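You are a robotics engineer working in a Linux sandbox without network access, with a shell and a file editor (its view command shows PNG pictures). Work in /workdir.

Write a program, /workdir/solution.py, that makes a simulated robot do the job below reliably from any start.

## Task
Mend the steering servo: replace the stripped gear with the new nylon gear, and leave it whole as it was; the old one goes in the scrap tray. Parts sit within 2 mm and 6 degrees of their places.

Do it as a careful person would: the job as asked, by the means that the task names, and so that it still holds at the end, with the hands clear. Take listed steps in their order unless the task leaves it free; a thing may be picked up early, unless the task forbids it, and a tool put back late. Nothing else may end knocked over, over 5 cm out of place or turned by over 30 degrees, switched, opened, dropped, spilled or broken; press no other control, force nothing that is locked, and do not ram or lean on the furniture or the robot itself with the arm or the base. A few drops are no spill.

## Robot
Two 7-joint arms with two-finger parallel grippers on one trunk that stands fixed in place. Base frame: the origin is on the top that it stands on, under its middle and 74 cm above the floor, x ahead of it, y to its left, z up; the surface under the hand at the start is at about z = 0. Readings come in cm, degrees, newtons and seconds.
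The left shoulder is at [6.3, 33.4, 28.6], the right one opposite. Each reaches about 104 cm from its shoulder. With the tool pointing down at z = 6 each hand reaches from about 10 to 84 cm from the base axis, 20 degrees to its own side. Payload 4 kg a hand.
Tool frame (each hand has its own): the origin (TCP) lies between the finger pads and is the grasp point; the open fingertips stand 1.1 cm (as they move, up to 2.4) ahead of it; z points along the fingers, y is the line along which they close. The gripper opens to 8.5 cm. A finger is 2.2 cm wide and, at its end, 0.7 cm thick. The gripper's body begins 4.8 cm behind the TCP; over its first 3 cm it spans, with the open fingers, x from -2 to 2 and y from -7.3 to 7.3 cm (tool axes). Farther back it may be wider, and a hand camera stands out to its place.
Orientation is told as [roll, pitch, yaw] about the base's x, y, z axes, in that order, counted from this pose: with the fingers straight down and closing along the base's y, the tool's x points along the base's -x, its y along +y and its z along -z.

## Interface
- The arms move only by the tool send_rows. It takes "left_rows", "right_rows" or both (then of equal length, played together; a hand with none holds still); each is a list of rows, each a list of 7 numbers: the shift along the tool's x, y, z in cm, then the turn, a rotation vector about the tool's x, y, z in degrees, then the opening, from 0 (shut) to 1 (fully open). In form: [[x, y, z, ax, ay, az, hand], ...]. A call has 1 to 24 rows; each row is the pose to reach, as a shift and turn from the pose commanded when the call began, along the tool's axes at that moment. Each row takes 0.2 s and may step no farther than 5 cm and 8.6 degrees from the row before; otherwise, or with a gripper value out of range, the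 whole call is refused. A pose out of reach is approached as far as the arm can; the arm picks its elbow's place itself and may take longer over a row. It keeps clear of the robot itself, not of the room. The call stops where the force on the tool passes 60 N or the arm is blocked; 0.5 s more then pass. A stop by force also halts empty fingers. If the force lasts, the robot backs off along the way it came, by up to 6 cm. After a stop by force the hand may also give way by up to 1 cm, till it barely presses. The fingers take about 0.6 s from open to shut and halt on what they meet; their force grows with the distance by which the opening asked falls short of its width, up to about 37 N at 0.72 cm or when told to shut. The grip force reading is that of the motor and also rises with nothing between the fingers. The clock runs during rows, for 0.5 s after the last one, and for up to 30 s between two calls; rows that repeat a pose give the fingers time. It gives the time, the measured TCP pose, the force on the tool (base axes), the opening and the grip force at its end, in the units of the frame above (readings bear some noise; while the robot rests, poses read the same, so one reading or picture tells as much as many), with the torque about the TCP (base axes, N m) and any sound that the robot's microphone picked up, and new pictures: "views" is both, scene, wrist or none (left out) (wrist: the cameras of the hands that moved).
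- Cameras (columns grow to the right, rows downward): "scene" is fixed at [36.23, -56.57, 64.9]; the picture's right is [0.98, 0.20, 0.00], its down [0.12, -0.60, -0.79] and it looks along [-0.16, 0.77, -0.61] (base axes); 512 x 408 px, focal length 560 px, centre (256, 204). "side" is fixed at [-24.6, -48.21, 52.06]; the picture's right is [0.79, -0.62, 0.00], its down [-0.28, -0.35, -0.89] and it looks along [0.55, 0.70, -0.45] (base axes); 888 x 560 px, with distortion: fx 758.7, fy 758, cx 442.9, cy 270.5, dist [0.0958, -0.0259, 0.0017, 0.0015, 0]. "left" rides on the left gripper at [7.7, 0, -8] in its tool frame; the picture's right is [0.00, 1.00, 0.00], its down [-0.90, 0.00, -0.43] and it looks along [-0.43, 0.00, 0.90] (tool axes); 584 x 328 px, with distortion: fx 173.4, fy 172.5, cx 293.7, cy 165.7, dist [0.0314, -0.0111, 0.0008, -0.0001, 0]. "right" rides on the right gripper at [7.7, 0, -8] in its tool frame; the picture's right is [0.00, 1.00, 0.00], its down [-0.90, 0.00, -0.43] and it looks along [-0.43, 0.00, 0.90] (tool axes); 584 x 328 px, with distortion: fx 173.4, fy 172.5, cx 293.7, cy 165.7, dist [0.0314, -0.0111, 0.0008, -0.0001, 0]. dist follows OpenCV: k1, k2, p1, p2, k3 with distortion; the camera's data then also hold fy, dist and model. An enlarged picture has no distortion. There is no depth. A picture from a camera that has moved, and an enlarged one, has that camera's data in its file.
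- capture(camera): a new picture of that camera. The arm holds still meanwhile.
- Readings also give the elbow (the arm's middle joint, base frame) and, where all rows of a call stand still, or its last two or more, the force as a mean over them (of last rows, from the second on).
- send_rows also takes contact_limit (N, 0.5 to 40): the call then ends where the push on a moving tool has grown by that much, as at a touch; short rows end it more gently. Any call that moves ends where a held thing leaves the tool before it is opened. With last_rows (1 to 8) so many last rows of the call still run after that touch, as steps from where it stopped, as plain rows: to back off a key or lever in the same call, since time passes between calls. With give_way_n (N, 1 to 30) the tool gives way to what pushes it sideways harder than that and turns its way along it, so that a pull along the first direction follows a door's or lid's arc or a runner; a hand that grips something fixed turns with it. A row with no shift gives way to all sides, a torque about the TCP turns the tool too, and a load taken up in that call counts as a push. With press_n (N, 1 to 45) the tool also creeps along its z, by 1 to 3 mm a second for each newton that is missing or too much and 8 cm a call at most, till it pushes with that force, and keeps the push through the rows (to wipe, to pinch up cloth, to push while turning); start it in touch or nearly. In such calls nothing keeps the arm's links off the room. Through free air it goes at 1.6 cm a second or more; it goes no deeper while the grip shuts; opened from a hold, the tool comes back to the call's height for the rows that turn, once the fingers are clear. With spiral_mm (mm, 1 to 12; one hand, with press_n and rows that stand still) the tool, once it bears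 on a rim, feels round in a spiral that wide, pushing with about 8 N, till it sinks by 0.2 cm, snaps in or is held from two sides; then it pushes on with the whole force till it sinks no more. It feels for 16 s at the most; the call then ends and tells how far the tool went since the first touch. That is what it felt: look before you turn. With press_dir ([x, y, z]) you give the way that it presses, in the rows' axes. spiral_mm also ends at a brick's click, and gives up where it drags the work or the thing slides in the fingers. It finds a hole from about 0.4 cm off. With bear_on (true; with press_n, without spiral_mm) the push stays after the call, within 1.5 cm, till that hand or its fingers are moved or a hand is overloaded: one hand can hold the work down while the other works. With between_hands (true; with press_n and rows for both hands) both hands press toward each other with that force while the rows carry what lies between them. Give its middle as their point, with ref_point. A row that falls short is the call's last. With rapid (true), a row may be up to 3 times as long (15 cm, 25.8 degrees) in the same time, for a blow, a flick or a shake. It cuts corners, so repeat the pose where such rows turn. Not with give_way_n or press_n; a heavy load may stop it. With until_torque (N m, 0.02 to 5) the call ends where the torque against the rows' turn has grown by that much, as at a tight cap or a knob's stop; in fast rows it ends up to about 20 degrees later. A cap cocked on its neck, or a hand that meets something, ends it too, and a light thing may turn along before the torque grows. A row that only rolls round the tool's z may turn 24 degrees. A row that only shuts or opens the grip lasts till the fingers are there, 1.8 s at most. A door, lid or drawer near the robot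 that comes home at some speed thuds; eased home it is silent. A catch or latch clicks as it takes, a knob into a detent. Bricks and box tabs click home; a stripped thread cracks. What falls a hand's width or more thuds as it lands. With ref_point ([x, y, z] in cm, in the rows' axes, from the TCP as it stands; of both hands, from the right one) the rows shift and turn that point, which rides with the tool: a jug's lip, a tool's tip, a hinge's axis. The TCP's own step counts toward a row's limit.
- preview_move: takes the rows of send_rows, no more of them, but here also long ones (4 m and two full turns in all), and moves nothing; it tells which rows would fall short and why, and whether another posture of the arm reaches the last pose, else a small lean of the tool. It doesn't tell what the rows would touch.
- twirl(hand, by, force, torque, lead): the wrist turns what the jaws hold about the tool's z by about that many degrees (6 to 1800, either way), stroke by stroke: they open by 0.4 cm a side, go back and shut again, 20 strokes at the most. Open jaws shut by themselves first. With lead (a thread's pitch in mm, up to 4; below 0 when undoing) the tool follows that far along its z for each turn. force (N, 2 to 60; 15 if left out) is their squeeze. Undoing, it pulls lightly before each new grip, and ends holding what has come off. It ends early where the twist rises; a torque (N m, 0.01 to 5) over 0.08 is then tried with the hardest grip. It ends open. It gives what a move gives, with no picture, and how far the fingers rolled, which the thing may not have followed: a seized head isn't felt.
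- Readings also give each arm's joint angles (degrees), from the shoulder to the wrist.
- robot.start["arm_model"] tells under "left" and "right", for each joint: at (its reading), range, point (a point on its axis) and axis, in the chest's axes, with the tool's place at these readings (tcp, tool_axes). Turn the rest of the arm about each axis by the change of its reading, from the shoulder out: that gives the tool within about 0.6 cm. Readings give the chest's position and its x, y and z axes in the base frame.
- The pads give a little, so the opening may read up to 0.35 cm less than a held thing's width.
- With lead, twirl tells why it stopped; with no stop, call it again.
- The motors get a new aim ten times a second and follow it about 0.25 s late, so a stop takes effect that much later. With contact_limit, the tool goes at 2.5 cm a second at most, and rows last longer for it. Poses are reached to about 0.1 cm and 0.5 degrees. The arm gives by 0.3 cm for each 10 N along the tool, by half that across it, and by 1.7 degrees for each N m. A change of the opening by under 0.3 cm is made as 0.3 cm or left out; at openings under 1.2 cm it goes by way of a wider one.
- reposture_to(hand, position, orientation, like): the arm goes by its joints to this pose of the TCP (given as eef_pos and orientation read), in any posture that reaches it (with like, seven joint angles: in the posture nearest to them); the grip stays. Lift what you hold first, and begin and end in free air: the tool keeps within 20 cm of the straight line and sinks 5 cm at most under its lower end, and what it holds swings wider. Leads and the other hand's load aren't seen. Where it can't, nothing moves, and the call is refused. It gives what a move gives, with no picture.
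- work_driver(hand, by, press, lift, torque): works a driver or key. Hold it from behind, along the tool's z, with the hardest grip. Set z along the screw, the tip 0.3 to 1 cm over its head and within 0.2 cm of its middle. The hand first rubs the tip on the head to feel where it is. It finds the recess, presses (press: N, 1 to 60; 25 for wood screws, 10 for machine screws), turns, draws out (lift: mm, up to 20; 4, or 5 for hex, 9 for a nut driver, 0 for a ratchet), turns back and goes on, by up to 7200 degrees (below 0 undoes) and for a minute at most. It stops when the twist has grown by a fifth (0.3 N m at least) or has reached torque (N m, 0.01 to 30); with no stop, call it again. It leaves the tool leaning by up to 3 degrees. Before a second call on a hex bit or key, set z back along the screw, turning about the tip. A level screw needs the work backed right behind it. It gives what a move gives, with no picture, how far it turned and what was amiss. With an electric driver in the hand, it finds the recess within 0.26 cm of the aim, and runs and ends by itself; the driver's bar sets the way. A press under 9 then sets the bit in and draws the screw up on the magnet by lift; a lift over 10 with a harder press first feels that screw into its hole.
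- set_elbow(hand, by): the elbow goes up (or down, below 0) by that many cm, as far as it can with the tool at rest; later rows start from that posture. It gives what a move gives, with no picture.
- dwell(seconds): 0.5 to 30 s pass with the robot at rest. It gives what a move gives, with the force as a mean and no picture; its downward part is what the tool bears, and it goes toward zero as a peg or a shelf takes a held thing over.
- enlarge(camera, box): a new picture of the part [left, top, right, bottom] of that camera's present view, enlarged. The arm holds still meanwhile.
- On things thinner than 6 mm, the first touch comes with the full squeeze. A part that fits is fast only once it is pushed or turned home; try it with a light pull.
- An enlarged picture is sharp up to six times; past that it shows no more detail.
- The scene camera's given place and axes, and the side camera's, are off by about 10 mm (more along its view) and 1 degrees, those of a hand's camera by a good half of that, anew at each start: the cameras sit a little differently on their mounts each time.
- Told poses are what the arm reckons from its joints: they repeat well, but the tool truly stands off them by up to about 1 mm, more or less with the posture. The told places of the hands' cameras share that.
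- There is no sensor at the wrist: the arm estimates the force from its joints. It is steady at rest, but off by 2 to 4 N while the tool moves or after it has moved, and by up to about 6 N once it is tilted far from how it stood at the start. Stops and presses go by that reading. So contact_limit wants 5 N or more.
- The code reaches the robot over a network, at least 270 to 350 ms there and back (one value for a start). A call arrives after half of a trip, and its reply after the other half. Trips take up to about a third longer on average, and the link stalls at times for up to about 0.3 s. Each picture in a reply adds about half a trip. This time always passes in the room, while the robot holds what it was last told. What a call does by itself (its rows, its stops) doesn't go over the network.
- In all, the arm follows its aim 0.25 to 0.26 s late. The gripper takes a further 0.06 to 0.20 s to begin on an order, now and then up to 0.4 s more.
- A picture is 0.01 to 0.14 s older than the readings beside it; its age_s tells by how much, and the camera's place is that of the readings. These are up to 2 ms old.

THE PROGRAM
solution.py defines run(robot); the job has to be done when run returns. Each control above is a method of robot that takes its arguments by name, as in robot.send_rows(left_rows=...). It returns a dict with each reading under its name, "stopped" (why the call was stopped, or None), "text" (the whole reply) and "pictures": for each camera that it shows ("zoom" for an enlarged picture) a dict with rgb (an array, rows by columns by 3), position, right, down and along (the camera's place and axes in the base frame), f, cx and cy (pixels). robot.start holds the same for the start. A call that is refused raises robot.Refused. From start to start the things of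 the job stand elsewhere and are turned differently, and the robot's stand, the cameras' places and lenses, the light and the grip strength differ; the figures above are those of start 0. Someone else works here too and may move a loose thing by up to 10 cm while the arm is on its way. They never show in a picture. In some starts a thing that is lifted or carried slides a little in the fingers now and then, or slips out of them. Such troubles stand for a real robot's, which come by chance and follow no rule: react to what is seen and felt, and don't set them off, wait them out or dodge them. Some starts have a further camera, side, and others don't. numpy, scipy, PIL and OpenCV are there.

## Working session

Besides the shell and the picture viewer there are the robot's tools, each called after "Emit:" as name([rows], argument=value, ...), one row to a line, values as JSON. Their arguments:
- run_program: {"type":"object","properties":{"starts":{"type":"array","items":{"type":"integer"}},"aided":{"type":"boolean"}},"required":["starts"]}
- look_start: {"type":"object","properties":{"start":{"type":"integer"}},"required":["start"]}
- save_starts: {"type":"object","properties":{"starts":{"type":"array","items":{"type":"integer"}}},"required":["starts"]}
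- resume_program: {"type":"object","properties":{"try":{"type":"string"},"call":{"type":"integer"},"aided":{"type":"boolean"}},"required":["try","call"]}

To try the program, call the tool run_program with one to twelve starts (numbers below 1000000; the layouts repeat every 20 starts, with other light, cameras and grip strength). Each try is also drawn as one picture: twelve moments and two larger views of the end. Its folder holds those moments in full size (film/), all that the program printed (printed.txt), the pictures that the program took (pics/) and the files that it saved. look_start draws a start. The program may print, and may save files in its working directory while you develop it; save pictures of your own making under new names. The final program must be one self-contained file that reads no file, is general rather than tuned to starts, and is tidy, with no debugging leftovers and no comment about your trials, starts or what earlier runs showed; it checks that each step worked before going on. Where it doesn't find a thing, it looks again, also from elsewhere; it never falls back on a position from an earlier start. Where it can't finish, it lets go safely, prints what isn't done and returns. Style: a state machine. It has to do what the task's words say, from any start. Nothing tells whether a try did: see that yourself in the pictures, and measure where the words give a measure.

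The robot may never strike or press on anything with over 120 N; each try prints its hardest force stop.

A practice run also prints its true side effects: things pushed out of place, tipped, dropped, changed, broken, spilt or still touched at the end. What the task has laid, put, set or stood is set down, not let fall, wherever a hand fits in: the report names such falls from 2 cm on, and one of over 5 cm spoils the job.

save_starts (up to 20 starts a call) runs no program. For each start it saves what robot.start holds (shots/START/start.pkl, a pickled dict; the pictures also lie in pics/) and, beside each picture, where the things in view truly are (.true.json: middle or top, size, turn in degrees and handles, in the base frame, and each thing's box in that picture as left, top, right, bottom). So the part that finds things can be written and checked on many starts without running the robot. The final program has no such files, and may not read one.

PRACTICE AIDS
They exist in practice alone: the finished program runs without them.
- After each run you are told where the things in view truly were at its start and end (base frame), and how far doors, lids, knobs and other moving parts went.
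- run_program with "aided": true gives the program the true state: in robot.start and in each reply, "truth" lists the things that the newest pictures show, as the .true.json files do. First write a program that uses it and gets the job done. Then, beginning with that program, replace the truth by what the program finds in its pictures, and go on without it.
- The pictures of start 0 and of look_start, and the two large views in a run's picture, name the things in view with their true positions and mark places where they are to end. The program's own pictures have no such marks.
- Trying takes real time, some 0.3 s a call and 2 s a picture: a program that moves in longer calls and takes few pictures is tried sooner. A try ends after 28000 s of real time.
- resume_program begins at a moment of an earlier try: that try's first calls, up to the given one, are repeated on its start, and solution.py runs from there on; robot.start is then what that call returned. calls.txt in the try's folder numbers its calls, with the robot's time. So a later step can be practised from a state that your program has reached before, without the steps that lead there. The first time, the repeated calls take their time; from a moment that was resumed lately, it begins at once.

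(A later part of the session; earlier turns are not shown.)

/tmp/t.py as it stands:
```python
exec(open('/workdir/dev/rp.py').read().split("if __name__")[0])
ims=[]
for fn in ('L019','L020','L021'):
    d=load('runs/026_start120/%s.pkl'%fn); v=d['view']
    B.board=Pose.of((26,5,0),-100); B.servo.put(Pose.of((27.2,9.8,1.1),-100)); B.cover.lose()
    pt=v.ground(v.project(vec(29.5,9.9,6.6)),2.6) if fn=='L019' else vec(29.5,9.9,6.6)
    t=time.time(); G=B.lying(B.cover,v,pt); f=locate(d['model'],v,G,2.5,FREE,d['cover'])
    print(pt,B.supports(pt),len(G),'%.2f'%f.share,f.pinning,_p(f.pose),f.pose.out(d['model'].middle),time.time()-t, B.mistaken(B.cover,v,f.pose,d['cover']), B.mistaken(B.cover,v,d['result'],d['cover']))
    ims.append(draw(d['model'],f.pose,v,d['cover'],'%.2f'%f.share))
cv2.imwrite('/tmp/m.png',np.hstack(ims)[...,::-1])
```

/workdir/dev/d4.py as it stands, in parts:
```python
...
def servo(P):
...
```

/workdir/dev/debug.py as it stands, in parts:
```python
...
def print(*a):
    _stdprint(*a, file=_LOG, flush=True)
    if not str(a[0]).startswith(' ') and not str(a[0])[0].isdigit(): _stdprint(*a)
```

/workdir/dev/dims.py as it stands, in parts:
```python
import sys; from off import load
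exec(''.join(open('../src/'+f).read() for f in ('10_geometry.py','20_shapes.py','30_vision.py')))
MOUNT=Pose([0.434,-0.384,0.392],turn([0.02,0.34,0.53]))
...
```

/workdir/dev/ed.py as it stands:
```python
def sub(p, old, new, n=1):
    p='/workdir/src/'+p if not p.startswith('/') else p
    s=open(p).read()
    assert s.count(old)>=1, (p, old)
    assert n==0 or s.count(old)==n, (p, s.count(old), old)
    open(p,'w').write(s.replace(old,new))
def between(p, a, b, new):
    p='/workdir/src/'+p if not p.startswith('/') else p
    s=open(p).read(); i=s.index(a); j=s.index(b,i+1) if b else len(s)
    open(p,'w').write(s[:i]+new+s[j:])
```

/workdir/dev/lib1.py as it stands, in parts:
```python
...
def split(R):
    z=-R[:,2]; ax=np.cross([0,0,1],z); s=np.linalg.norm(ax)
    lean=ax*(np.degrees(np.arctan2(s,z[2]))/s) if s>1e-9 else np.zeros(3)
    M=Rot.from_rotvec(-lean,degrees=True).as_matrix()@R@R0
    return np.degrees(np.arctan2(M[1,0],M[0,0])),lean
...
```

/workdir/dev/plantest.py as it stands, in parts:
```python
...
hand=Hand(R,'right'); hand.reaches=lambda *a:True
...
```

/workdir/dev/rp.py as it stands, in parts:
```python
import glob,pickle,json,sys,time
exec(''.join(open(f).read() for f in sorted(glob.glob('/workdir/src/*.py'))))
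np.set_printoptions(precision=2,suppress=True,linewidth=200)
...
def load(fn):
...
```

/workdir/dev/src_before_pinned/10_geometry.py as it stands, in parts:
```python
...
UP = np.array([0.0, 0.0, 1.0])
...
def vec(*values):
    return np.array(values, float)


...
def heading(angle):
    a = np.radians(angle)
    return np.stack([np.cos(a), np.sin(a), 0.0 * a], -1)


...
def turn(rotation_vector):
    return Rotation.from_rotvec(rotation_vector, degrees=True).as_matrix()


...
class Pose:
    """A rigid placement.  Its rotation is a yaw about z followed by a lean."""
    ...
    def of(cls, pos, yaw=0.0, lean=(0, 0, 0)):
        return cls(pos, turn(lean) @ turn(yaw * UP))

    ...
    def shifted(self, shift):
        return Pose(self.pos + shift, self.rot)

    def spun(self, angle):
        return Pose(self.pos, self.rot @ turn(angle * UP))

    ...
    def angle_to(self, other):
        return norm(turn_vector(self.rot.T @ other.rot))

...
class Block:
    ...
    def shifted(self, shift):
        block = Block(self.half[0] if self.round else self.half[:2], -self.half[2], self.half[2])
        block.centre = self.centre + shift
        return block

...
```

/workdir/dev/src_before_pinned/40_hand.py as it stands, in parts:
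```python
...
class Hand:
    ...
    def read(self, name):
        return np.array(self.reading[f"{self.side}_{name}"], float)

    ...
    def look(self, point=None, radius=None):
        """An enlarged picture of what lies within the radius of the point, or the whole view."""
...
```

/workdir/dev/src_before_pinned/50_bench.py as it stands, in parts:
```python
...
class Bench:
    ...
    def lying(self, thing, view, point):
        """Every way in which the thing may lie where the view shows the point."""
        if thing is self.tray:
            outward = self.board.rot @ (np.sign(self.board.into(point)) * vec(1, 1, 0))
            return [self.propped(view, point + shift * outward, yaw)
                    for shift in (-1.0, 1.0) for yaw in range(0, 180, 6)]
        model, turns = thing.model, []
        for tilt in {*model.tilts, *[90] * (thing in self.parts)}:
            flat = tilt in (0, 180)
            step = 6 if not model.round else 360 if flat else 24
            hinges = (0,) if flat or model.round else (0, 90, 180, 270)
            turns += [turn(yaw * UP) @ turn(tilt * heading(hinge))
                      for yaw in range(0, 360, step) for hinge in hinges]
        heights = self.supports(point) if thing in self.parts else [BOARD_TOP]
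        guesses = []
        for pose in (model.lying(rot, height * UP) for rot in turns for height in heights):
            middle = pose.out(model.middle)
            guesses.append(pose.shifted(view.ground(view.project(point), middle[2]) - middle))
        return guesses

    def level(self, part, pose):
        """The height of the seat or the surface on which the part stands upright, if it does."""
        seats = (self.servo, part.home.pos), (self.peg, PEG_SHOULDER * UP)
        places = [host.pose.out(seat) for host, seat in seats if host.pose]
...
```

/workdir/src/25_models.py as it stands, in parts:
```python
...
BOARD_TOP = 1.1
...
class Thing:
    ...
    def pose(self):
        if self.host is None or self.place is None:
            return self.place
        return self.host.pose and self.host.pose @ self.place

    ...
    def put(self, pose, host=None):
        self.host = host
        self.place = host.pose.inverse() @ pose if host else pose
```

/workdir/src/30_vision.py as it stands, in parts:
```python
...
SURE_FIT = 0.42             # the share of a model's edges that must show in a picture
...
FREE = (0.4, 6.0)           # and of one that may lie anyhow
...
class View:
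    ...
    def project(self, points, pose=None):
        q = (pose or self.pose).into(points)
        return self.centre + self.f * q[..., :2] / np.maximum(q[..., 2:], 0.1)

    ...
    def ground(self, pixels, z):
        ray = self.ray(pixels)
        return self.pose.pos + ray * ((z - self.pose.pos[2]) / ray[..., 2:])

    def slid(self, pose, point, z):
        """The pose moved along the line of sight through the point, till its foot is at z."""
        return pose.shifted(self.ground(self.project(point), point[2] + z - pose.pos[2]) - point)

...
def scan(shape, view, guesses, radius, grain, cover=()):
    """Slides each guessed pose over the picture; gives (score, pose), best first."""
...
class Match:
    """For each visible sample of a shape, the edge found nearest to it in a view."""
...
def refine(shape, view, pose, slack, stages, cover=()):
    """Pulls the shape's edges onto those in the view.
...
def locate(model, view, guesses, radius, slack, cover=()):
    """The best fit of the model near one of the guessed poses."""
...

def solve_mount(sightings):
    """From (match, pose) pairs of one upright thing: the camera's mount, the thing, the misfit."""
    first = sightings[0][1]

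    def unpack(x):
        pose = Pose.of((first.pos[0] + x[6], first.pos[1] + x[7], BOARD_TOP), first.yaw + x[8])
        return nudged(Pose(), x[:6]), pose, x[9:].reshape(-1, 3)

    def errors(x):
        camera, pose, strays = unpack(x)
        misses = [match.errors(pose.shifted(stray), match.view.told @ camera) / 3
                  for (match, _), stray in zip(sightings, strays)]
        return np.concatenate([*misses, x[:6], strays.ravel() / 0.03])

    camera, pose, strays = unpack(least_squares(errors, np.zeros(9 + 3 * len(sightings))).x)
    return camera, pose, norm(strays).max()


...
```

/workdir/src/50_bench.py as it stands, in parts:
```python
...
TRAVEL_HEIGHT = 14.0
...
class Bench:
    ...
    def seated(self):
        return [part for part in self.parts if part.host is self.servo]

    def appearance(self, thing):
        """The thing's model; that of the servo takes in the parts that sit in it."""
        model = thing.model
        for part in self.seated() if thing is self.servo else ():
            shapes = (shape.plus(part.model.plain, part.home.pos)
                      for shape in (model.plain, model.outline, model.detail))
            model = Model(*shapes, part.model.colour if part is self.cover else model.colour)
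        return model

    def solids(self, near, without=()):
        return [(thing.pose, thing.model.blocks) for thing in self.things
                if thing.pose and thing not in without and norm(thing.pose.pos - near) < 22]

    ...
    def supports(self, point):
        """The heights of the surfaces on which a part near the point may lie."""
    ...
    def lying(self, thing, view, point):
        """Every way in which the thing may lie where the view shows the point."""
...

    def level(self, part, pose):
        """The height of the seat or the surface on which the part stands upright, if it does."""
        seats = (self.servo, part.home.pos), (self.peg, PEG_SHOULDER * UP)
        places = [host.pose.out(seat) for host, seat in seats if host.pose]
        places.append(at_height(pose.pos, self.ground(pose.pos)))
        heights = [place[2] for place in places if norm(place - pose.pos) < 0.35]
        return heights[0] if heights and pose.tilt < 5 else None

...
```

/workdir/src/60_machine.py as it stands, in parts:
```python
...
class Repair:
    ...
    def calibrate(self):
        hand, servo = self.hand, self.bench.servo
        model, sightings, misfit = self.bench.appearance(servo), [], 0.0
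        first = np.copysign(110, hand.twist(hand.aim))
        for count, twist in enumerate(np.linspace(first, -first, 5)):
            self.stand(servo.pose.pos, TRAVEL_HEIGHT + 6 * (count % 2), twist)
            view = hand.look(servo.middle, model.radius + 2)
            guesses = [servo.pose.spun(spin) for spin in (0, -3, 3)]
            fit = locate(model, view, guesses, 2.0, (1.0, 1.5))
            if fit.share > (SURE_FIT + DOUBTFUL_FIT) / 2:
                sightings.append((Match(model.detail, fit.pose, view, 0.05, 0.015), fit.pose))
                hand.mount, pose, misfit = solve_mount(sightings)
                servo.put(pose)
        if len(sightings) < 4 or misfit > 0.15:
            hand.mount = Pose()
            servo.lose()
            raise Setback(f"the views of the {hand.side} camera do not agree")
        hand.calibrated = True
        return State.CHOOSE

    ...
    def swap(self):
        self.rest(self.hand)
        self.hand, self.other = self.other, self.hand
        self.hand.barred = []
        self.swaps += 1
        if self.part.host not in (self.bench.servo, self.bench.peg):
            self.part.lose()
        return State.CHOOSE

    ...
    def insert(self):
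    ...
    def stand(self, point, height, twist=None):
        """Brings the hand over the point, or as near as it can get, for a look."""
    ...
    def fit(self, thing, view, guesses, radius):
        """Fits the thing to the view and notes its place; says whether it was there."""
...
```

```bash
cd /workdir && cat > /tmp/t3.py <<'EOF'
exec(open('/workdir/dev/rp.py').read().split("if __name__")[0])
from scipy.spatial.transform import Rotation
for fn in ('L019','L020','L021'):
    d=load('runs/026_start120/%s.pkl'%fn); v=d['view']; m=d['model']; cover=d['cover']
    true=Pose.of((28.7,10.01,5.88),-134.9); f=None
    G=[]
    for h in range(0,360,15):
        rot=turn(-125*UP)@turn(51*heading(h)); G.append(Pose(vec(29.5,9.9,6.6)-rot@m.middle,rot))
    true=locate(m,v,G,0.5,FREE,cover).pose
    for seed in range(3):
      for z in (5.5,8.0):
        t=time.time()
        c=v.ground(v.project(vec(29.5,9.9,6.6)),z)+vec(0.8,-0.6,0)
        G=[Pose(c-r@m.middle,r) for r in Rotation.random(800,seed).as_matrix()]
        out=[]
        for grain in (0.17,0.3):
            ranked=[p for _,p in scan(m.outline,v,G,2.5,grain,cover)]
            stages=(1.2,0.25),(0.7,0.17),(0.35,0.17),(0.15,0.08)
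            F=[refine(m.outline,v,p,(1.5,15),stages,cover) for p in ranked[:30]]
            good=[i for i,f in enumerate(F) if min(f.pose.angle_to(true),f.pose.spun(180).angle_to(true))<5]
            b=max(F,key=lambda f:f.merit)
            out.append((grain,good,'%.2f'%b.share,'%.0f'%min(b.pose.angle_to(true),b.pose.spun(180).angle_to(true))))
        print(fn,seed,z,out,'%.1fs'%(time.time()-t))
EOF
python /tmp/t3.py
```

```text
L019 0 5.5 [(0.17, [29], '0.61', '178'), (0.3, [10, 14], '0.85', '0')] 3.3s
L019 0 8.0 [(0.17, [14], '0.66', '177'), (0.3, [24, 28], '0.66', '177')] 3.5s
L019 1 5.5 [(0.17, [2, 17], '0.85', '0'), (0.3, [2, 15], '0.85', '0')] 3.7s
L019 1 8.0 [(0.17, [7], '0.66', '178'), (0.3, [9], '0.66', '178')] 3.6s
L019 2 5.5 [(0.17, [14, 22], '0.86', '0'), (0.3, [21, 25], '0.86', '0')] 3.3s
L019 2 8.0 [(0.17, [6], '0.85', '1'), (0.3, [13], '0.85', '1')] 3.2s
L020 0 5.5 [(0.17, [2, 20], '0.69', '178'), (0.3, [3, 7, 28], '0.71', '178')] 3.3s
L020 0 8.0 [(0.17, [], '0.61', '177'), (0.3, [], '0.54', '177')] 3.3s
L020 1 5.5 [(0.17, [2], '0.89', '1'), (0.3, [1, 20], '0.89', '1')] 3.1s
L020 1 8.0 [(0.17, [], '0.56', '173'), (0.3, [], '0.76', '80')] 3.2s
L020 2 5.5 [(0.17, [2], '0.72', '178'), (0.3, [1], '0.72', '178')] 3.2s
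L020 2 8.0 [(0.17, [], '0.61', '11'), (0.3, [3], '0.77', '1')] 3.2s
L021 0 5.5 [(0.17, [5, 14], '0.90', '0'), (0.3, [3, 4, 25], '0.90', '0')] 3.5s
L021 0 8.0 [(0.17, [], '0.72', '8'), (0.3, [], '0.74', '6')] 3.4s
L021 1 5.5 [(0.17, [2], '0.90', '0'), (0.3, [2], '0.90', '0')] 3.2s
L021 1 8.0 [(0.17, [], '0.61', '178'), (0.3, [], '0.78', '82')] 3.3s
L021 2 5.5 [(0.17, [1], '0.70', '178'), (0.3, [2], '0.65', '178')] 3.2s
L021 2 8.0 [(0.17, [], '0.60', '177'), (0.3, [], '0.62', '177')] 3.2s
```

```bash
cd /workdir && python - <<'EOF'
import sys; sys.path.insert(0,'/workdir/dev')
from ed import *
V,Bn,M='30_vision.py','50_bench.py','60_machine.py'
sub(V,'''def solve_mount(sightings):''','''def tumbled(model, view, point, cover):
    """Likely poses of a thing that has fallen onto another, where the view shows the point."""
    guesses = [Pose(view.ground(view.project(point), height) - rot @ model.middle, rot)
               for height in (3.5, 6.0) for rot in Rotation.random(800, 0).as_matrix()]
    stages = [(share * model.radius, 0.05 * model.radius) for share in (0.28, 0.16, 0.08, 0.04)]
    fits = [refine(model.outline, view, pose, (1.5, 15.0), stages, cover)
            for _, pose in scan(model.outline, view, guesses, 2.5, 0.07 * model.radius, cover)[:40]]
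    return [fit.pose for fit in sorted(fits, key=lambda fit: -fit.merit)[:8]]


def solve_mount(sightings):''')
between(Bn,'''        model = thing.model
        heights = self.supports(point)''','''    def level(''','''        model, turns = thing.model, []
        for tilt in {*model.tilts, *[90] * (thing in self.parts)}:
            flat = tilt in (0, 180)
            step = 6 if not model.round else 360 if flat else 24
            hinges = (0,) if flat or model.round else (0, 90, 180, 270)
            turns += [turn(yaw * UP) @ turn(tilt * heading(hinge))
                      for yaw in range(0, 360, step) for hinge in hinges]
        heights = self.supports(point) if thing in self.parts else [BOARD_TOP]
        guesses = []
        for pose in (model.lying(rot, height * UP) for rot in turns for height in heights):
            middle = pose.out(model.middle)
            guesses.append(pose.shifted(view.ground(view.project(point), middle[2]) - middle))
        if heights[-1] > BOARD_TOP:
            guesses += tumbled(model, view, point, self.solids(point, [thing]))
        return guesses

''')
EOF
sed -i "s/B.cover.lose()/B.cover.lose(); B.horn.lose()/" /tmp/t.py; python /tmp/t.py; python dev/regress.py 023_ 024_ 026_ 2>&1 | tail -70
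```

```text
[28.95  8.6   2.6 ] [np.float64(1.1), np.float64(2.0), np.float64(5.2), np.float64(5.5)] 1448 0.87 49.43922031531489 [28.72 10.02  5.78] yaw -134.7 tilt 51.2 [29.65  9.86  6.53] 4.586163282394409 False True
[29.5  9.9  6.6] [np.float64(1.1), np.float64(2.0), np.float64(5.2), np.float64(5.5)] 1448 0.82 35.33286604181907 [28.69  9.97  5.87] yaw -135.2 tilt 51.0 [29.61  9.82  6.63] 4.336822509765625 False True
[29.5  9.9  6.6] [np.float64(1.1), np.float64(2.0), np.float64(5.2), np.float64(5.5)] 1448 0.86 35.50438236987221 [28.7  10.01  5.89] yaw -134.9 tilt 50.7 [29.62  9.86  6.65] 4.29588770866394 False True
('gear cover', False) 270 was 0.75 now 0.75 min 0.39 dd50 0.000 dd95 0.000
('gear cover', True) 177 was 0.72 now 0.72 min 0.46 dd50 0.000 dd95 0.000
('nylon gear', False) 165 was 0.86 now 0.86 min 0.38 dd50 0.000 dd95 0.000
('nylon gear', True) 85 was 0.75 now 0.75 min 0.57 dd50 0.000 dd95 0.000
('output gear', False) 210 was 0.84 now 0.83 min 0.44 dd50 0.001 dd95 0.013
('output gear', True) 112 was 0.76 now 0.76 min 0.68 dd50 0.000 dd95 0.003
('servo', False) 661 was 0.71 now 0.71 min 0.41 dd50 0.000 dd95 0.005
('servo horn', False) 164 was 0.89 now 0.89 min 0.40 dd50 0.000 dd95 0.000
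('servo horn', True) 108 was 0.88 now 0.88 min 0.79 dd50 0.000 dd95 0.000
('stripped gear', False) 121 was 0.67 now 0.67 min 0.49 dd50 0.000 dd95 0.009
('stripped gear', True) 70 was 0.70 now 0.70 min 0.57 dd50 0.000 dd95 0.000
023_start100/L040 stripped gear  1 0.40 -> 0.70 dd 0.30 da 6.9 [12.4  -3.72  0.89] yaw 93.6 tilt 7.8
023_start105/L041 nylon gear H 1 0.36 -> 0.77 dd 0.13 da 7.5 [32.13  7.54 11.51] yaw 21.7 tilt 9.7
023_start105/L057 gear cover  480 0.57 -> 0.42 dd 2.55 da 178.8 [32.63 10.4   3.47] yaw 32.8 tilt 177.3
023_start109/L041 stripped gear  64 0.22 -> 0.61 dd 0.48 da 98.4 [13.58  2.04  1.11] yaw -99.8 tilt 39.3
023_start109/L100 stripped gear  1 0.21 -> 0.55 dd 0.15 da 10.5 [11.97  2.05  1.08] yaw -106.3 tilt 37.6
023_start113/L001 servo  60 0.86 -> 0.68 dd 0.40 da 2.3 [26.7   8.84  1.37] yaw -85.7 tilt 2.7
023_start113/L042 stripped gear  64 0.26 -> 0.50 dd 1.02 da 167.9 [ 14.65 -17.23   1.11] yaw -71.7 tilt 38.0
023_start113/L043 stripped gear  64 0.50 -> 0.59 dd 0.58 da 2.9 [ 14.69 -17.25   1.13] yaw -70.5 tilt 39.6
023_start118/L001 servo  60 0.71 -> 0.67 dd 0.39 da 1.1 [25.05  4.98  0.74] yaw -81.8 tilt 0.6
024_start120/L018 gear cover  240 0.63 -> 0.39 dd 3.90 da 4.3 [28.08 14.1   3.63] yaw 56.8 tilt 177.3
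024_start120/L019 gear cover  240 0.74 -> 0.71 dd 0.08 da 3.2 [21.3  23.4   3.59] yaw 163.0 tilt 179.5
024_start121/L053 servo  3 0.62 -> 0.41 dd 0.52 da 0.4 [35.53 24.05  1.14] yaw -163.8 tilt 0.8
024_start122/L027 output gear  31 0.45 -> 0.55 dd 2.42 da 4.0 [22.02 11.27  1.75] yaw -111.4 tilt 114.3
024_start124/L040 nylon gear  128 0.26 -> 0.42 dd 1.56 da 13.4 [17.31  6.83  3.57] yaw 96.3 tilt 136.9
024_start125/L040 nylon gear  128 0.26 -> 0.56 dd 1.76 da 165.1 [28.03  3.91  2.51] yaw 145.8 tilt 131.2
024_start127/L027 output gear  31 0.24 -> 0.55 dd 0.08 da 4.8 [31.2   6.18  2.9 ] yaw 9.0 tilt 115.1
024_start127/L032 output gear  62 0.68 -> 0.44 dd 2.16 da 0.8 [29.05 14.56  3.75] yaw 98.2 tilt 109.0
024_start131/L041 nylon gear H 1 0.50 -> 0.77 dd 0.08 da 5.4 [34.95 10.68 11.63] yaw -83.0 tilt 7.5
024_start131/L057 gear cover  480 0.63 -> 0.61 dd 0.01 da 179.7 [34.57 10.09  2.1 ] yaw 53.6 tilt 1.3
024_start131/L061 gear cover  480 0.86 -> 0.81 dd 0.08 da 179.2 [40.41 24.88  1.19] yaw -129.7 tilt 0.3
026_start119/L064 servo horn  235 0.53 -> 0.67 dd 7.13 da 124.5 [28.75 13.81  8.69] yaw -153.1 tilt 69.8
026_start119/L066 servo horn  47 0.57 -> 0.59 dd 0.56 da 3.7 [30.11 16.18  2.21] yaw -160.2 tilt 80.2
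026_start119/L067 servo horn  94 0.58 -> 0.49 dd 0.96 da 1.4 [27.34 14.99  3.43] yaw 38.0 tilt 93.5
026_start119/L069 servo horn  47 0.42 -> 0.40 dd 3.13 da 42.8 [33.69 -1.69  2.41] yaw 37.9 tilt 73.2
026_start119/L073 servo horn  94 0.43 -> 0.42 dd 1.70 da 171.4 [26.6   2.87  2.73] yaw -15.3 tilt 90.5
026_start120/L018 gear cover  360 0.50 -> 0.39 dd 0.52 da 91.7 [28.64 14.04  3.6 ] yaw 75.0 tilt 177.8
026_start120/L019 gear cover  1080 0.63 -> 0.43 dd 7.37 da 154.0 [31.66 12.52  9.27] yaw -50.3 tilt 89.1
026_start125/L040 nylon gear  248 0.69 -> 0.38 dd 3.76 da 87.0 [29.3   6.47  6.4 ] yaw -50.7 tilt 61.5
026_start131/L064 gear cover  720 0.51 -> 0.41 dd 1.62 da 124.9 [36.94 12.76  6.07] yaw 31.4 tilt 90.6
```

```bash
cd /workdir && cat dev/redraw.py; sed 's#/workdir/src/#/workdir/dev/src_before_pinned/#' dev/rp.py > /tmp/rp_old.py; python /tmp/rp_old.py runs/024_start121/L053.pkl runs/023_start113/L001.pkl runs/024_start131/L061.pkl runs/023_start118/L001.pkl; python dev/redraw.py 024_start131/L061 024_start121/L053 023_start113/L001 024_start124/L040
```

```text
exec(open('/workdir/dev/rp.py').read().split("if __name__")[0])
ims=[]
for fn in sys.argv[1:]:
    d=load('/workdir/runs/'+fn+'.pkl'); f=locate(d['model'],d['view'],d['guesses'],d['radius'],d['slack'],d['cover'])
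    print(fn,d['name'],'%.2f'%f.share,f.visible,_p(f.pose))
    ims.append(draw(d['model'],f.pose,d['view'],d['cover'],fn+' %.2f'%f.share))
while len(ims)%3: ims.append(ims[0]*0)
cv2.imwrite('/tmp/m.png',np.vstack([np.hstack(ims[i:i+3]) for i in range(0,len(ims),3)])[...,::-1])
/024_start121/L053.pkl servo n 3 was 0.62 [35.46 23.77  0.7 ] yaw -163.9 tilt 0.7 | now 0.41 [35.53 24.05  1.14] yaw -163.8 tilt 0.8 0.2s
/023_start113/L001.pkl servo n 60 was 0.86 [26.73  8.8   1.76] yaw -85.9 tilt 0.6 | now 0.68 [26.7   8.84  1.37] yaw -85.7 tilt 2.7 0.6s
/024_start131/L061.pkl gear cover n 480 was 0.86 [40.37 24.83  3.57] yaw 126.8 tilt 179.5 | now 0.81 [40.41 24.88  1.19] yaw -129.8 tilt 0.3 0.9s
/023_start118/L001.pkl servo n 60 was 0.71 [24.86  5.03  1.09] yaw -81.7 tilt 0.8 | now 0.67 [25.05  4.98  0.74] yaw -81.8 tilt 0.6 0.6s
024_start131/L061 gear cover 0.81 84 [40.41 24.88  1.19] yaw -129.7 tilt 0.3
024_start121/L053 servo 0.41 320 [35.53 24.05  1.14] yaw -163.8 tilt 0.8
023_start113/L001 servo 0.68 300 [26.7   8.84  1.37] yaw -85.7 tilt 2.7
024_start124/L040 nylon gear 0.42 23 [17.31  6.83  3.57] yaw 96.3 tilt 136.9
```

View /tmp/m.png

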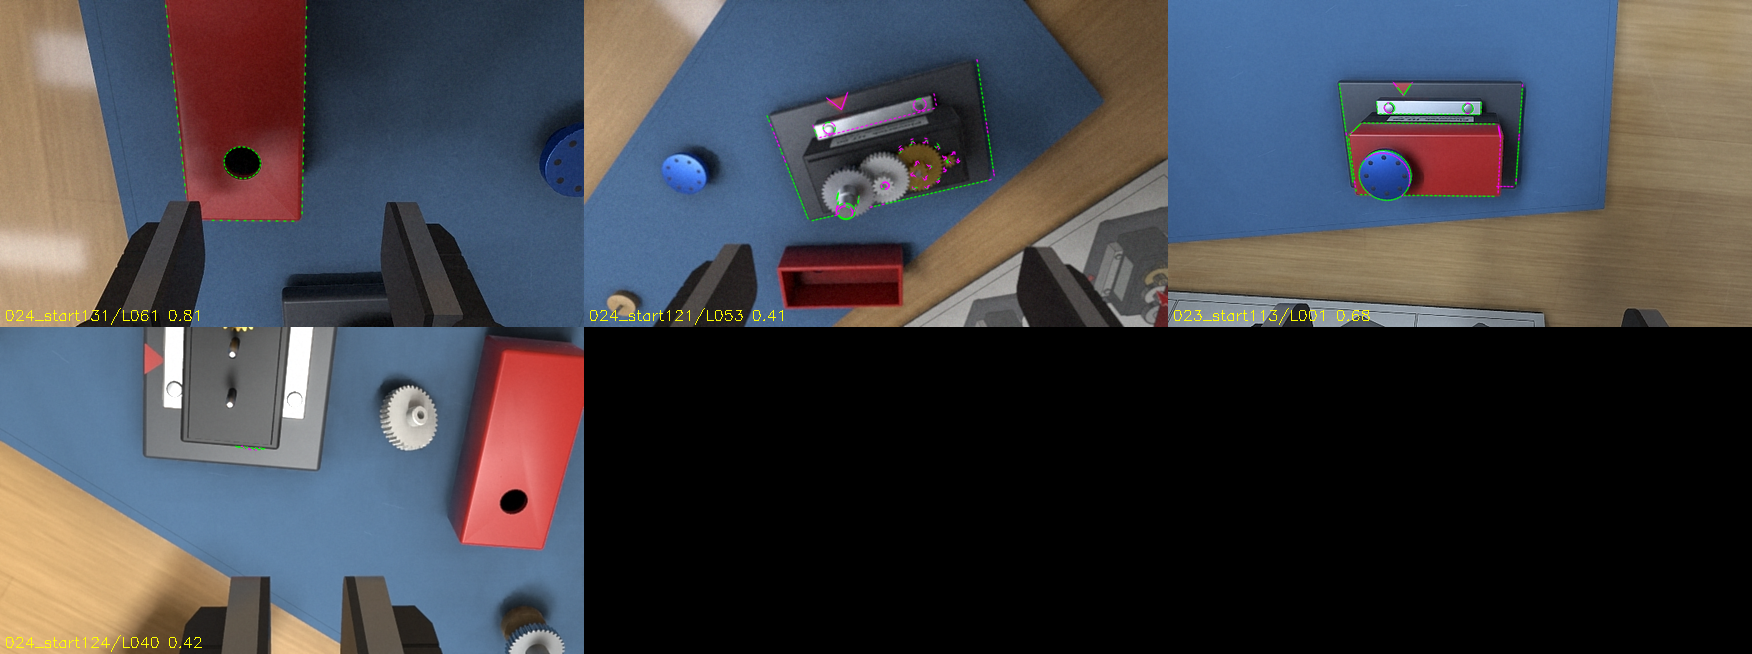

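```bash
cd /workdir && cat > /tmp/t4.py <<'EOF'
import os; os.environ['OMP_NUM_THREADS']='1'; os.environ['OPENBLAS_NUM_THREADS']='1'
exec(open('/workdir/dev/rp.py').read().split("if __name__")[0])
cv2.setNumThreads(1)
from multiprocessing import Pool
def one(fn):
    d=pickle.load(open(fn,'rb'))
    if d['name']!='servo' or len(d['guesses'])==1: return
    d=load(fn); v=d['view']; m=d['model']; g=d['guesses'][0]
    a=locate(m,v,d['guesses'],d['radius'],d['slack'],d['cover'])
    if len(d['guesses'])>3:
        if a.share<0.2: return
        g=a.pose.upright
    G=[v.slid(g,g.out(m.middle),1.1+dz) for dz in (0,-0.8,0.8)]
    b=locate(m,v,G,2.0,(1.0,1.5),d['cover'])
    return fn[14:-4],len(d['guesses']),a.share,b.share,a.pose.pos[2],b.pose.pos[2]
files=[f for p in sys.argv[1:] for f in sorted(glob.glob('/workdir/runs/%s*/L*.pkl'%p))]
R=[r for r in Pool(2).map(one,files,8) if r]
for n in (3,60): print(n,np.percentile([r[2] for r in R if r[1]==n],[0,5,25,50]),np.percentile([r[3] for r in R if r[1]==n],[0,5,25,50]))
for r in R:
    if abs(r[2]-r[3])>0.04: print(*r[:2],np.array(r[2:]))
EOF
python /tmp/t4.py 023_ 024_ 026_
```

```text
3 [0.34 0.54 0.68 0.76] [0.31 0.56 0.69 0.76]
60 [0.2  0.22 0.32 0.77] [0.18 0.23 0.41 0.78]
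023_start105/L060 3 [0.5  0.61 1.44 0.93]
023_start109/L004 3 [0.61 0.78 1.04 1.04]
023_start113/L001 60 [0.68 0.86 1.37 1.76]
024_start120/L058 3 [0.65 0.71 0.86 1.15]
024_start121/L053 3 [0.41 0.64 1.14 0.69]
024_start121/L056 3 [0.6  0.65 1.07 1.02]
024_start123/L037 3 [0.57 0.63 1.17 1.34]
024_start125/L044 3 [0.45 0.59 1.4  1.06]
024_start127/L004 3 [0.66 0.73 1.03 1.29]
024_start127/L033 3 [0.62 0.56 0.76 0.34]
026_start120/L034 60 [0.29 0.39 1.13 1.46]
026_start120/L039 60 [0.3  0.23 0.97 2.02]
026_start120/L040 60 [0.3  0.42 1.06 1.56]
026_start120/L043 60 [0.27 0.4  1.11 1.55]
026_start124/L003 3 [0.73 0.79 1.06 1.17]
026_start127/L004 3 [0.78 0.7  1.07 1.05]
```

```bash
cd /workdir && python - <<'EOF'
import sys; sys.path.insert(0,'/workdir/dev')
from ed import *
V,Bn,M='30_vision.py','50_bench.py','60_machine.py'
sub(V,'''def solve_mount(sightings):''','''def sight(model, view, pose, cover):
    """The (match, pose) of an upright thing for a camera that may be well off, or None."""
    middle = pose.out(model.middle)
    guesses = [view.slid(pose, middle, BOARD_TOP + rise) for rise in (0, -0.8, 0.8)]
    fit = locate(model, view, guesses, 2.0, (1.0, 1.5), cover)
    if fit.share > SURE_FIT:
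        return Match(model.detail, fit.pose, view, 0.05, 0.015, cover), fit.pose
    return None


def solve_mount(sightings):''')
between(M,'''        hand, servo = self.hand, self.bench.servo
        model, sightings, misfit''','''        if len(sightings) < 4''','''        bench, hand, servo = self.bench, self.hand, self.bench.servo
        model, cover = bench.appearance(servo), bench.solids(servo.middle, [servo, *bench.seated()])
        views, sightings, misfit = [], [], 0.0
        first = np.copysign(110, hand.twist(hand.aim))
        for count, twist in enumerate(np.linspace(first, -first, 5)):
            self.stand(servo.pose.pos, TRAVEL_HEIGHT + 6 * (count % 2), twist)
            views.append(hand.look(servo.middle, model.radius + 2))
            for view in views:
                view.pose = view.told @ hand.mount
            sightings = list(filter(None, (sight(model, view, servo.pose, cover) for view in views)))
            if sightings:
                hand.mount, pose, misfit = solve_mount(sightings)
                servo.put(pose)
''')
sub(M,'''        if self.part.host not in (self.bench.servo, self.bench.peg):
''','''        if self.swaps == 2 and self.part.host not in (self.bench.servo, self.bench.peg):
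''')
EOF
python dev/plantest.py; dev/show.sh 026_start123 | grep -A45 DROP | cut -c1-200
```

```text
== servo horn tilt 180
  -> None w 1.28 pick pitch 56 z 3.94; place pitch -46 z 3.22 lift 0.6 tilt 78 at [47.96 24.5   2.32]; centre in hand [ 1.4  -0.   -0.21]  2.9s
  -> servo w 2.58 pick pitch 28 z 3.95; place pitch -22 z 10.71 lift 0.0 tilt 0 at [38.91 13.7   8.52]; centre in hand [0.   0.   0.46]  0.0s
== servo horn tilt 50
  -> servo w 2.58 pick pitch 28 z 3.95; place pitch -22 z 10.71 lift 0.0 tilt 0 at [38.91 13.7   8.52]; centre in hand [-0.    0.    0.46]  0.1s
== output gear tilt 115
  -> None w 2.30 pick pitch 42 z 2.84; place pitch -16 z 3.90 lift 0.0 tilt 57 at [47.62 24.3   2.47]; centre in hand [0.4 0.  0.6]  4.2s
  -> servo w 2.30 pick pitch 35 z 3.89; place pitch -22 z 8.59 lift 0.0 tilt 0 at [38.91 13.7   7.12]; centre in hand [0.   0.   0.44]  0.1s
== output gear tilt 180
  -> None w 2.30 pick pitch 35 z 4.54; place pitch -30 z 3.90 lift 0.0 tilt 115 at [47.62 24.3   2.2 ]; centre in hand [0.  0.  0.6]  4.1s
  -> None w 2.30 pick pitch 21 z 4.02; place pitch -37 z 3.72 lift 0.0 tilt 57 at [47.62 24.3   2.47]; centre in hand [ 0.  -0.   0.6]  4.1s
  -> servo w 2.30 pick pitch 35 z 3.89; place pitch -22 z 8.59 lift 0.0 tilt 0 at [38.91 13.7   7.12]; centre in hand [0.   0.   0.44]  0.1s
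== stripped gear tilt 138
  -> scrap tray w 2.30 pick pitch -0 z 4.03; place pitch 0 z 4.83 lift 0.0 tilt 138 at [24.   -3.    2.85]; centre in hand [ 0.   -0.    0.48]  2.2s
== stripped gear tilt 180
  -> scrap tray w 2.30 pick pitch -0 z 3.91; place pitch -0 z 4.71 lift 0.0 tilt 180 at [24.  -3.   2.7]; centre in hand [0.   0.   0.48]  1.9s
== nylon gear tilt 180
  -> None w 2.30 pick pitch -14 z 3.89; place pitch 28 z 3.84 lift 0.0 tilt 138 at [34.14  4.28  2.05]; centre in hand [-0.   -0.    0.45]  4.6s
  -> None w 2.30 pick pitch -42 z 3.81; place pitch 30 z 3.80 lift 0.0 tilt 66 at [34.14  4.28  2.38]; centre in hand [-0.4  -0.    0.48]  4.2s
  -> servo w 2.30 pick pitch -35 z 3.99; place pitch -1 z 8.12 lift 0.0 tilt 0 at [40.  15.   6.3]; centre in hand [-0.75 -0.    0.48]  0.2s
== nylon gear tilt 34
  -> servo w 2.30 pick pitch -28 z 3.99; place pitch 6 z 8.19 lift 0.0 tilt 0 at [40.  15.   6.3]; centre in hand [-0.4  -0.    0.35]  0.2s
== nylon gear tilt 90
  -> None w 2.30 pick pitch -7 z 4.26; place pitch 17 z 4.17 lift 0.0 tilt 66 at [34.14  4.28  2.38]; centre in hand [-0.   -0.    0.48]  4.2s
  -> servo w 2.30 pick pitch -35 z 3.99; place pitch -1 z 8.12 lift 0.0 tilt 0 at [40.  15.   6.3]; centre in hand [-0.75  0.    0.48]  0.2s
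== nylon gear tilt 0
  -> servo w 2.30 pick pitch -0 z 3.71; place pitch -0 z 8.11 lift 0.0 tilt 0 at [40.  15.   6.3]; centre in hand [-0.4  -0.    0.48]  0.6s
== gear cover tilt 180
  -> None w 3.50 pick pitch 42 z 3.75; place pitch -48 z 5.61 lift 0.0 tilt 90 at [34.29  2.71  5.11]; centre in hand [ 0.75 -0.    0.72]  2.1s
  -> None w 3.50 pick pitch 42 z 5.81; place pitch -48 z 3.77 lift 0.3 tilt 0 at [32.44  7.52  2.31]; centre in hand [-0.4 -0.   1. ]  3.5s
  -> servo w 3.50 pick pitch 0 z 3.90; place pitch 0 z 7.98 lift 0.0 tilt 0 at [40.13 15.15  6.38]; centre in hand [ 0.4 -0.   1. ]  0.0s
== gear cover tilt 90
  -> None w 8.02 pick pitch -35 z 2.99; place pitch 55 z 2.98 lift 0.3 tilt 0 at [34.29  2.71  2.31]; centre in hand [ 0.24 -0.    0.96]  3.5s
  -> servo w 3.50 pick pitch -0 z 3.90; place pitch -0 z 7.98 lift 0.0 tilt 0 at [40.13 15.15  6.38]; centre in hand [-0. -0.  1.]  0.0s
== gear cover tilt 0
  -> servo w 3.50 pick pitch -0 z 3.90; place pitch -0 z 7.98 lift 0.0 tilt 0 at [40.13 15.15  6.38]; centre in hand [-0.4  0.   1. ]  0.0s
DROP ('stripped gear', 'scrap tray')
 211.6 CARRY right stripped gear -> scrap tray
CARRY: the stripped gear left the fingers
 211.6 RECOVER right stripped gear -> scrap tray
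 TRUE steering servo [27.1, -4.3, 4.2] -137.0 0; brass gear [28.3, -3.1, 6.0] -137.0 0; nylon gear [20.5, 4.1, 1.9] 103.0 0; output gear [16.8, -5.7, 3.3] -120.0 0; gear cover [26.4, 5.4, 2.4] 159.0 0
 211.6 SEARCH right stripped gear -> scrap tray
 L033 n=124 share 0.22 [34.89  2.31  2.62] yaw -130.8 tilt 136.0
 L034 n=62 share 0.73 [25.36  2.09  1.04] yaw 11.4 tilt 0.1
 224.6 PLAN right stripped gear -> scrap tray
 grasp [25.44  2.53  3.93] yaw -102.2 tilt 22.0 berth [35.09  7.27  2.22] yaw 53.7 tilt 34.0 goal [35.7   6.21  4.81] yaw -60.0 tilt 12.0 lift 0.0
 224.6 APPROACH right stripped gear -> scrap tray
 L035 n=1 share 0.72 [25.34  2.07  1.05] yaw 11.5 tilt 0.2
 L036 n=1 share 0.66 [25.35  2.05  1.04] yaw 11.4 tilt 0.2
 235.1 GRASP right stripped gear -> scrap tray
 send cl6.0 at [25.48  2.52  4.21] err [ 0.03 -0.    0.27] F [ 2.  -2.2  2. ] w 3.43 [touch r9]
GRASP: the fingers met something on their way to the stripped gear
 240.2 RECOVER right stripped gear -> scrap tray
 TRUE steering servo [27.1, -4.3, 4.1] -137.0 0; brass gear [28.3, -3.1, 6.0] -137.0 0; nylon gear [20.5, 4.1, 1.9] 103.0 0; output gear [16.8, -5.7, 3.3] -120.0 0; gear cover [26.4, 5.4, 2.3] 160.0 0
 246.4 PLAN right stripped gear -> scrap tray
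 grasp [25.35  2.15  3.93] yaw -82.2 tilt 22.0 berth [35.09  7.27  2.22] yaw 33.7 tilt 34.0 goal [35.86  5.94  4.6 ] yaw -60.0 tilt 12.0 lift 0.0
 246.4 APPROACH right stripped gear -> scrap tray
 L037 n=1 share 0.70 [25.34  2.09  1.06] yaw 11.5 tilt 0.1
 L038 n=1 share 0.65 [25.35  2.07  1.05] yaw 11.5 tilt 0.2
 251.9 GRASP right stripped gear -> scrap tray
 send cl6.0 at [25.27  2.15  4.07] err [-0.05 -0.01  0.14] F [ 0.3 -2.5  6.4] w 3.43 
 263.2 CARRY right stripped gear -> scrap tray
 L039 n=60 share 0.82 [35.31  7.    1.26] yaw 30.7 tilt 3.5
 L040 n=1 share 0.61 [35.3   6.95  1.19] yaw 30.2 tilt 0.2
 L041 n=1 share 0.60 [35.01  7.3  11.59] yaw 31.1 tilt 37.2
 stripped gear in hand: [-0.97  0.01 -2.66] yaw 90.8 tilt 25.3 [-0.73 25.25  0.  ]
 266.9 ALIGN right stripped gear -> scrap tray
 L042 n=1 share 0.57 [35.08  7.3   5.29] yaw 33.5 tilt 33.9
 stripped gear in hand: [-0.94  0.05 -2.61] yaw 90.8 tilt 25.3 [-0.77 25.27  0.  ]
 272.6 LAY right stripped gear -> scrap tray
 send cl6.0 at [35.64  6.15  5.1 ] err [-0.03  0.02 -0.03] F [ 1.2 -0.7  0.9] w 2.21 
 send cl6.0 at [35.63  6.16  4.22] err [-0.04  0.03  1.49] F [ 2.3 -1.   2.7] w 2.21 [touch r12]
 279.5 RELEASE right stripped gear -> scrap tray
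 L043 n=60 share 0.81 [35.37  6.98  1.18] yaw 30.7 tilt 3.7
 L044 n=1 share 0.86 [35.3   6.96  1.21] yaw 30.6 tilt 0.6
 L045 n=1 share 0.67 [34.97  7.36  1.73] yaw 38.4 tilt 31.0
 stripped gear in scrap tray: [-0.08  0.54  0.63] yaw 7.7 tilt 30.5 
 284.3 PLAN right nylon gear -> servo
 grasp [20.26  3.84  3.71] yaw -136.5 tilt 0.0 berth [27.19 -4.26  5.5 ] yaw -3.3 tilt 0.0 goal [26.89 -4.54  8.11] yaw -136.9 tilt 0.0 lift 0.0
 284.3 APPROACH right nylon gear -> servo
 L046 n=1 share 0.89 [20.61  4.16  1.14] yaw -2.8 tilt 0.1
 L047 n=1 share 0.91 [20.62  4.15  1.11] yaw -2.8 tilt 0.1
```

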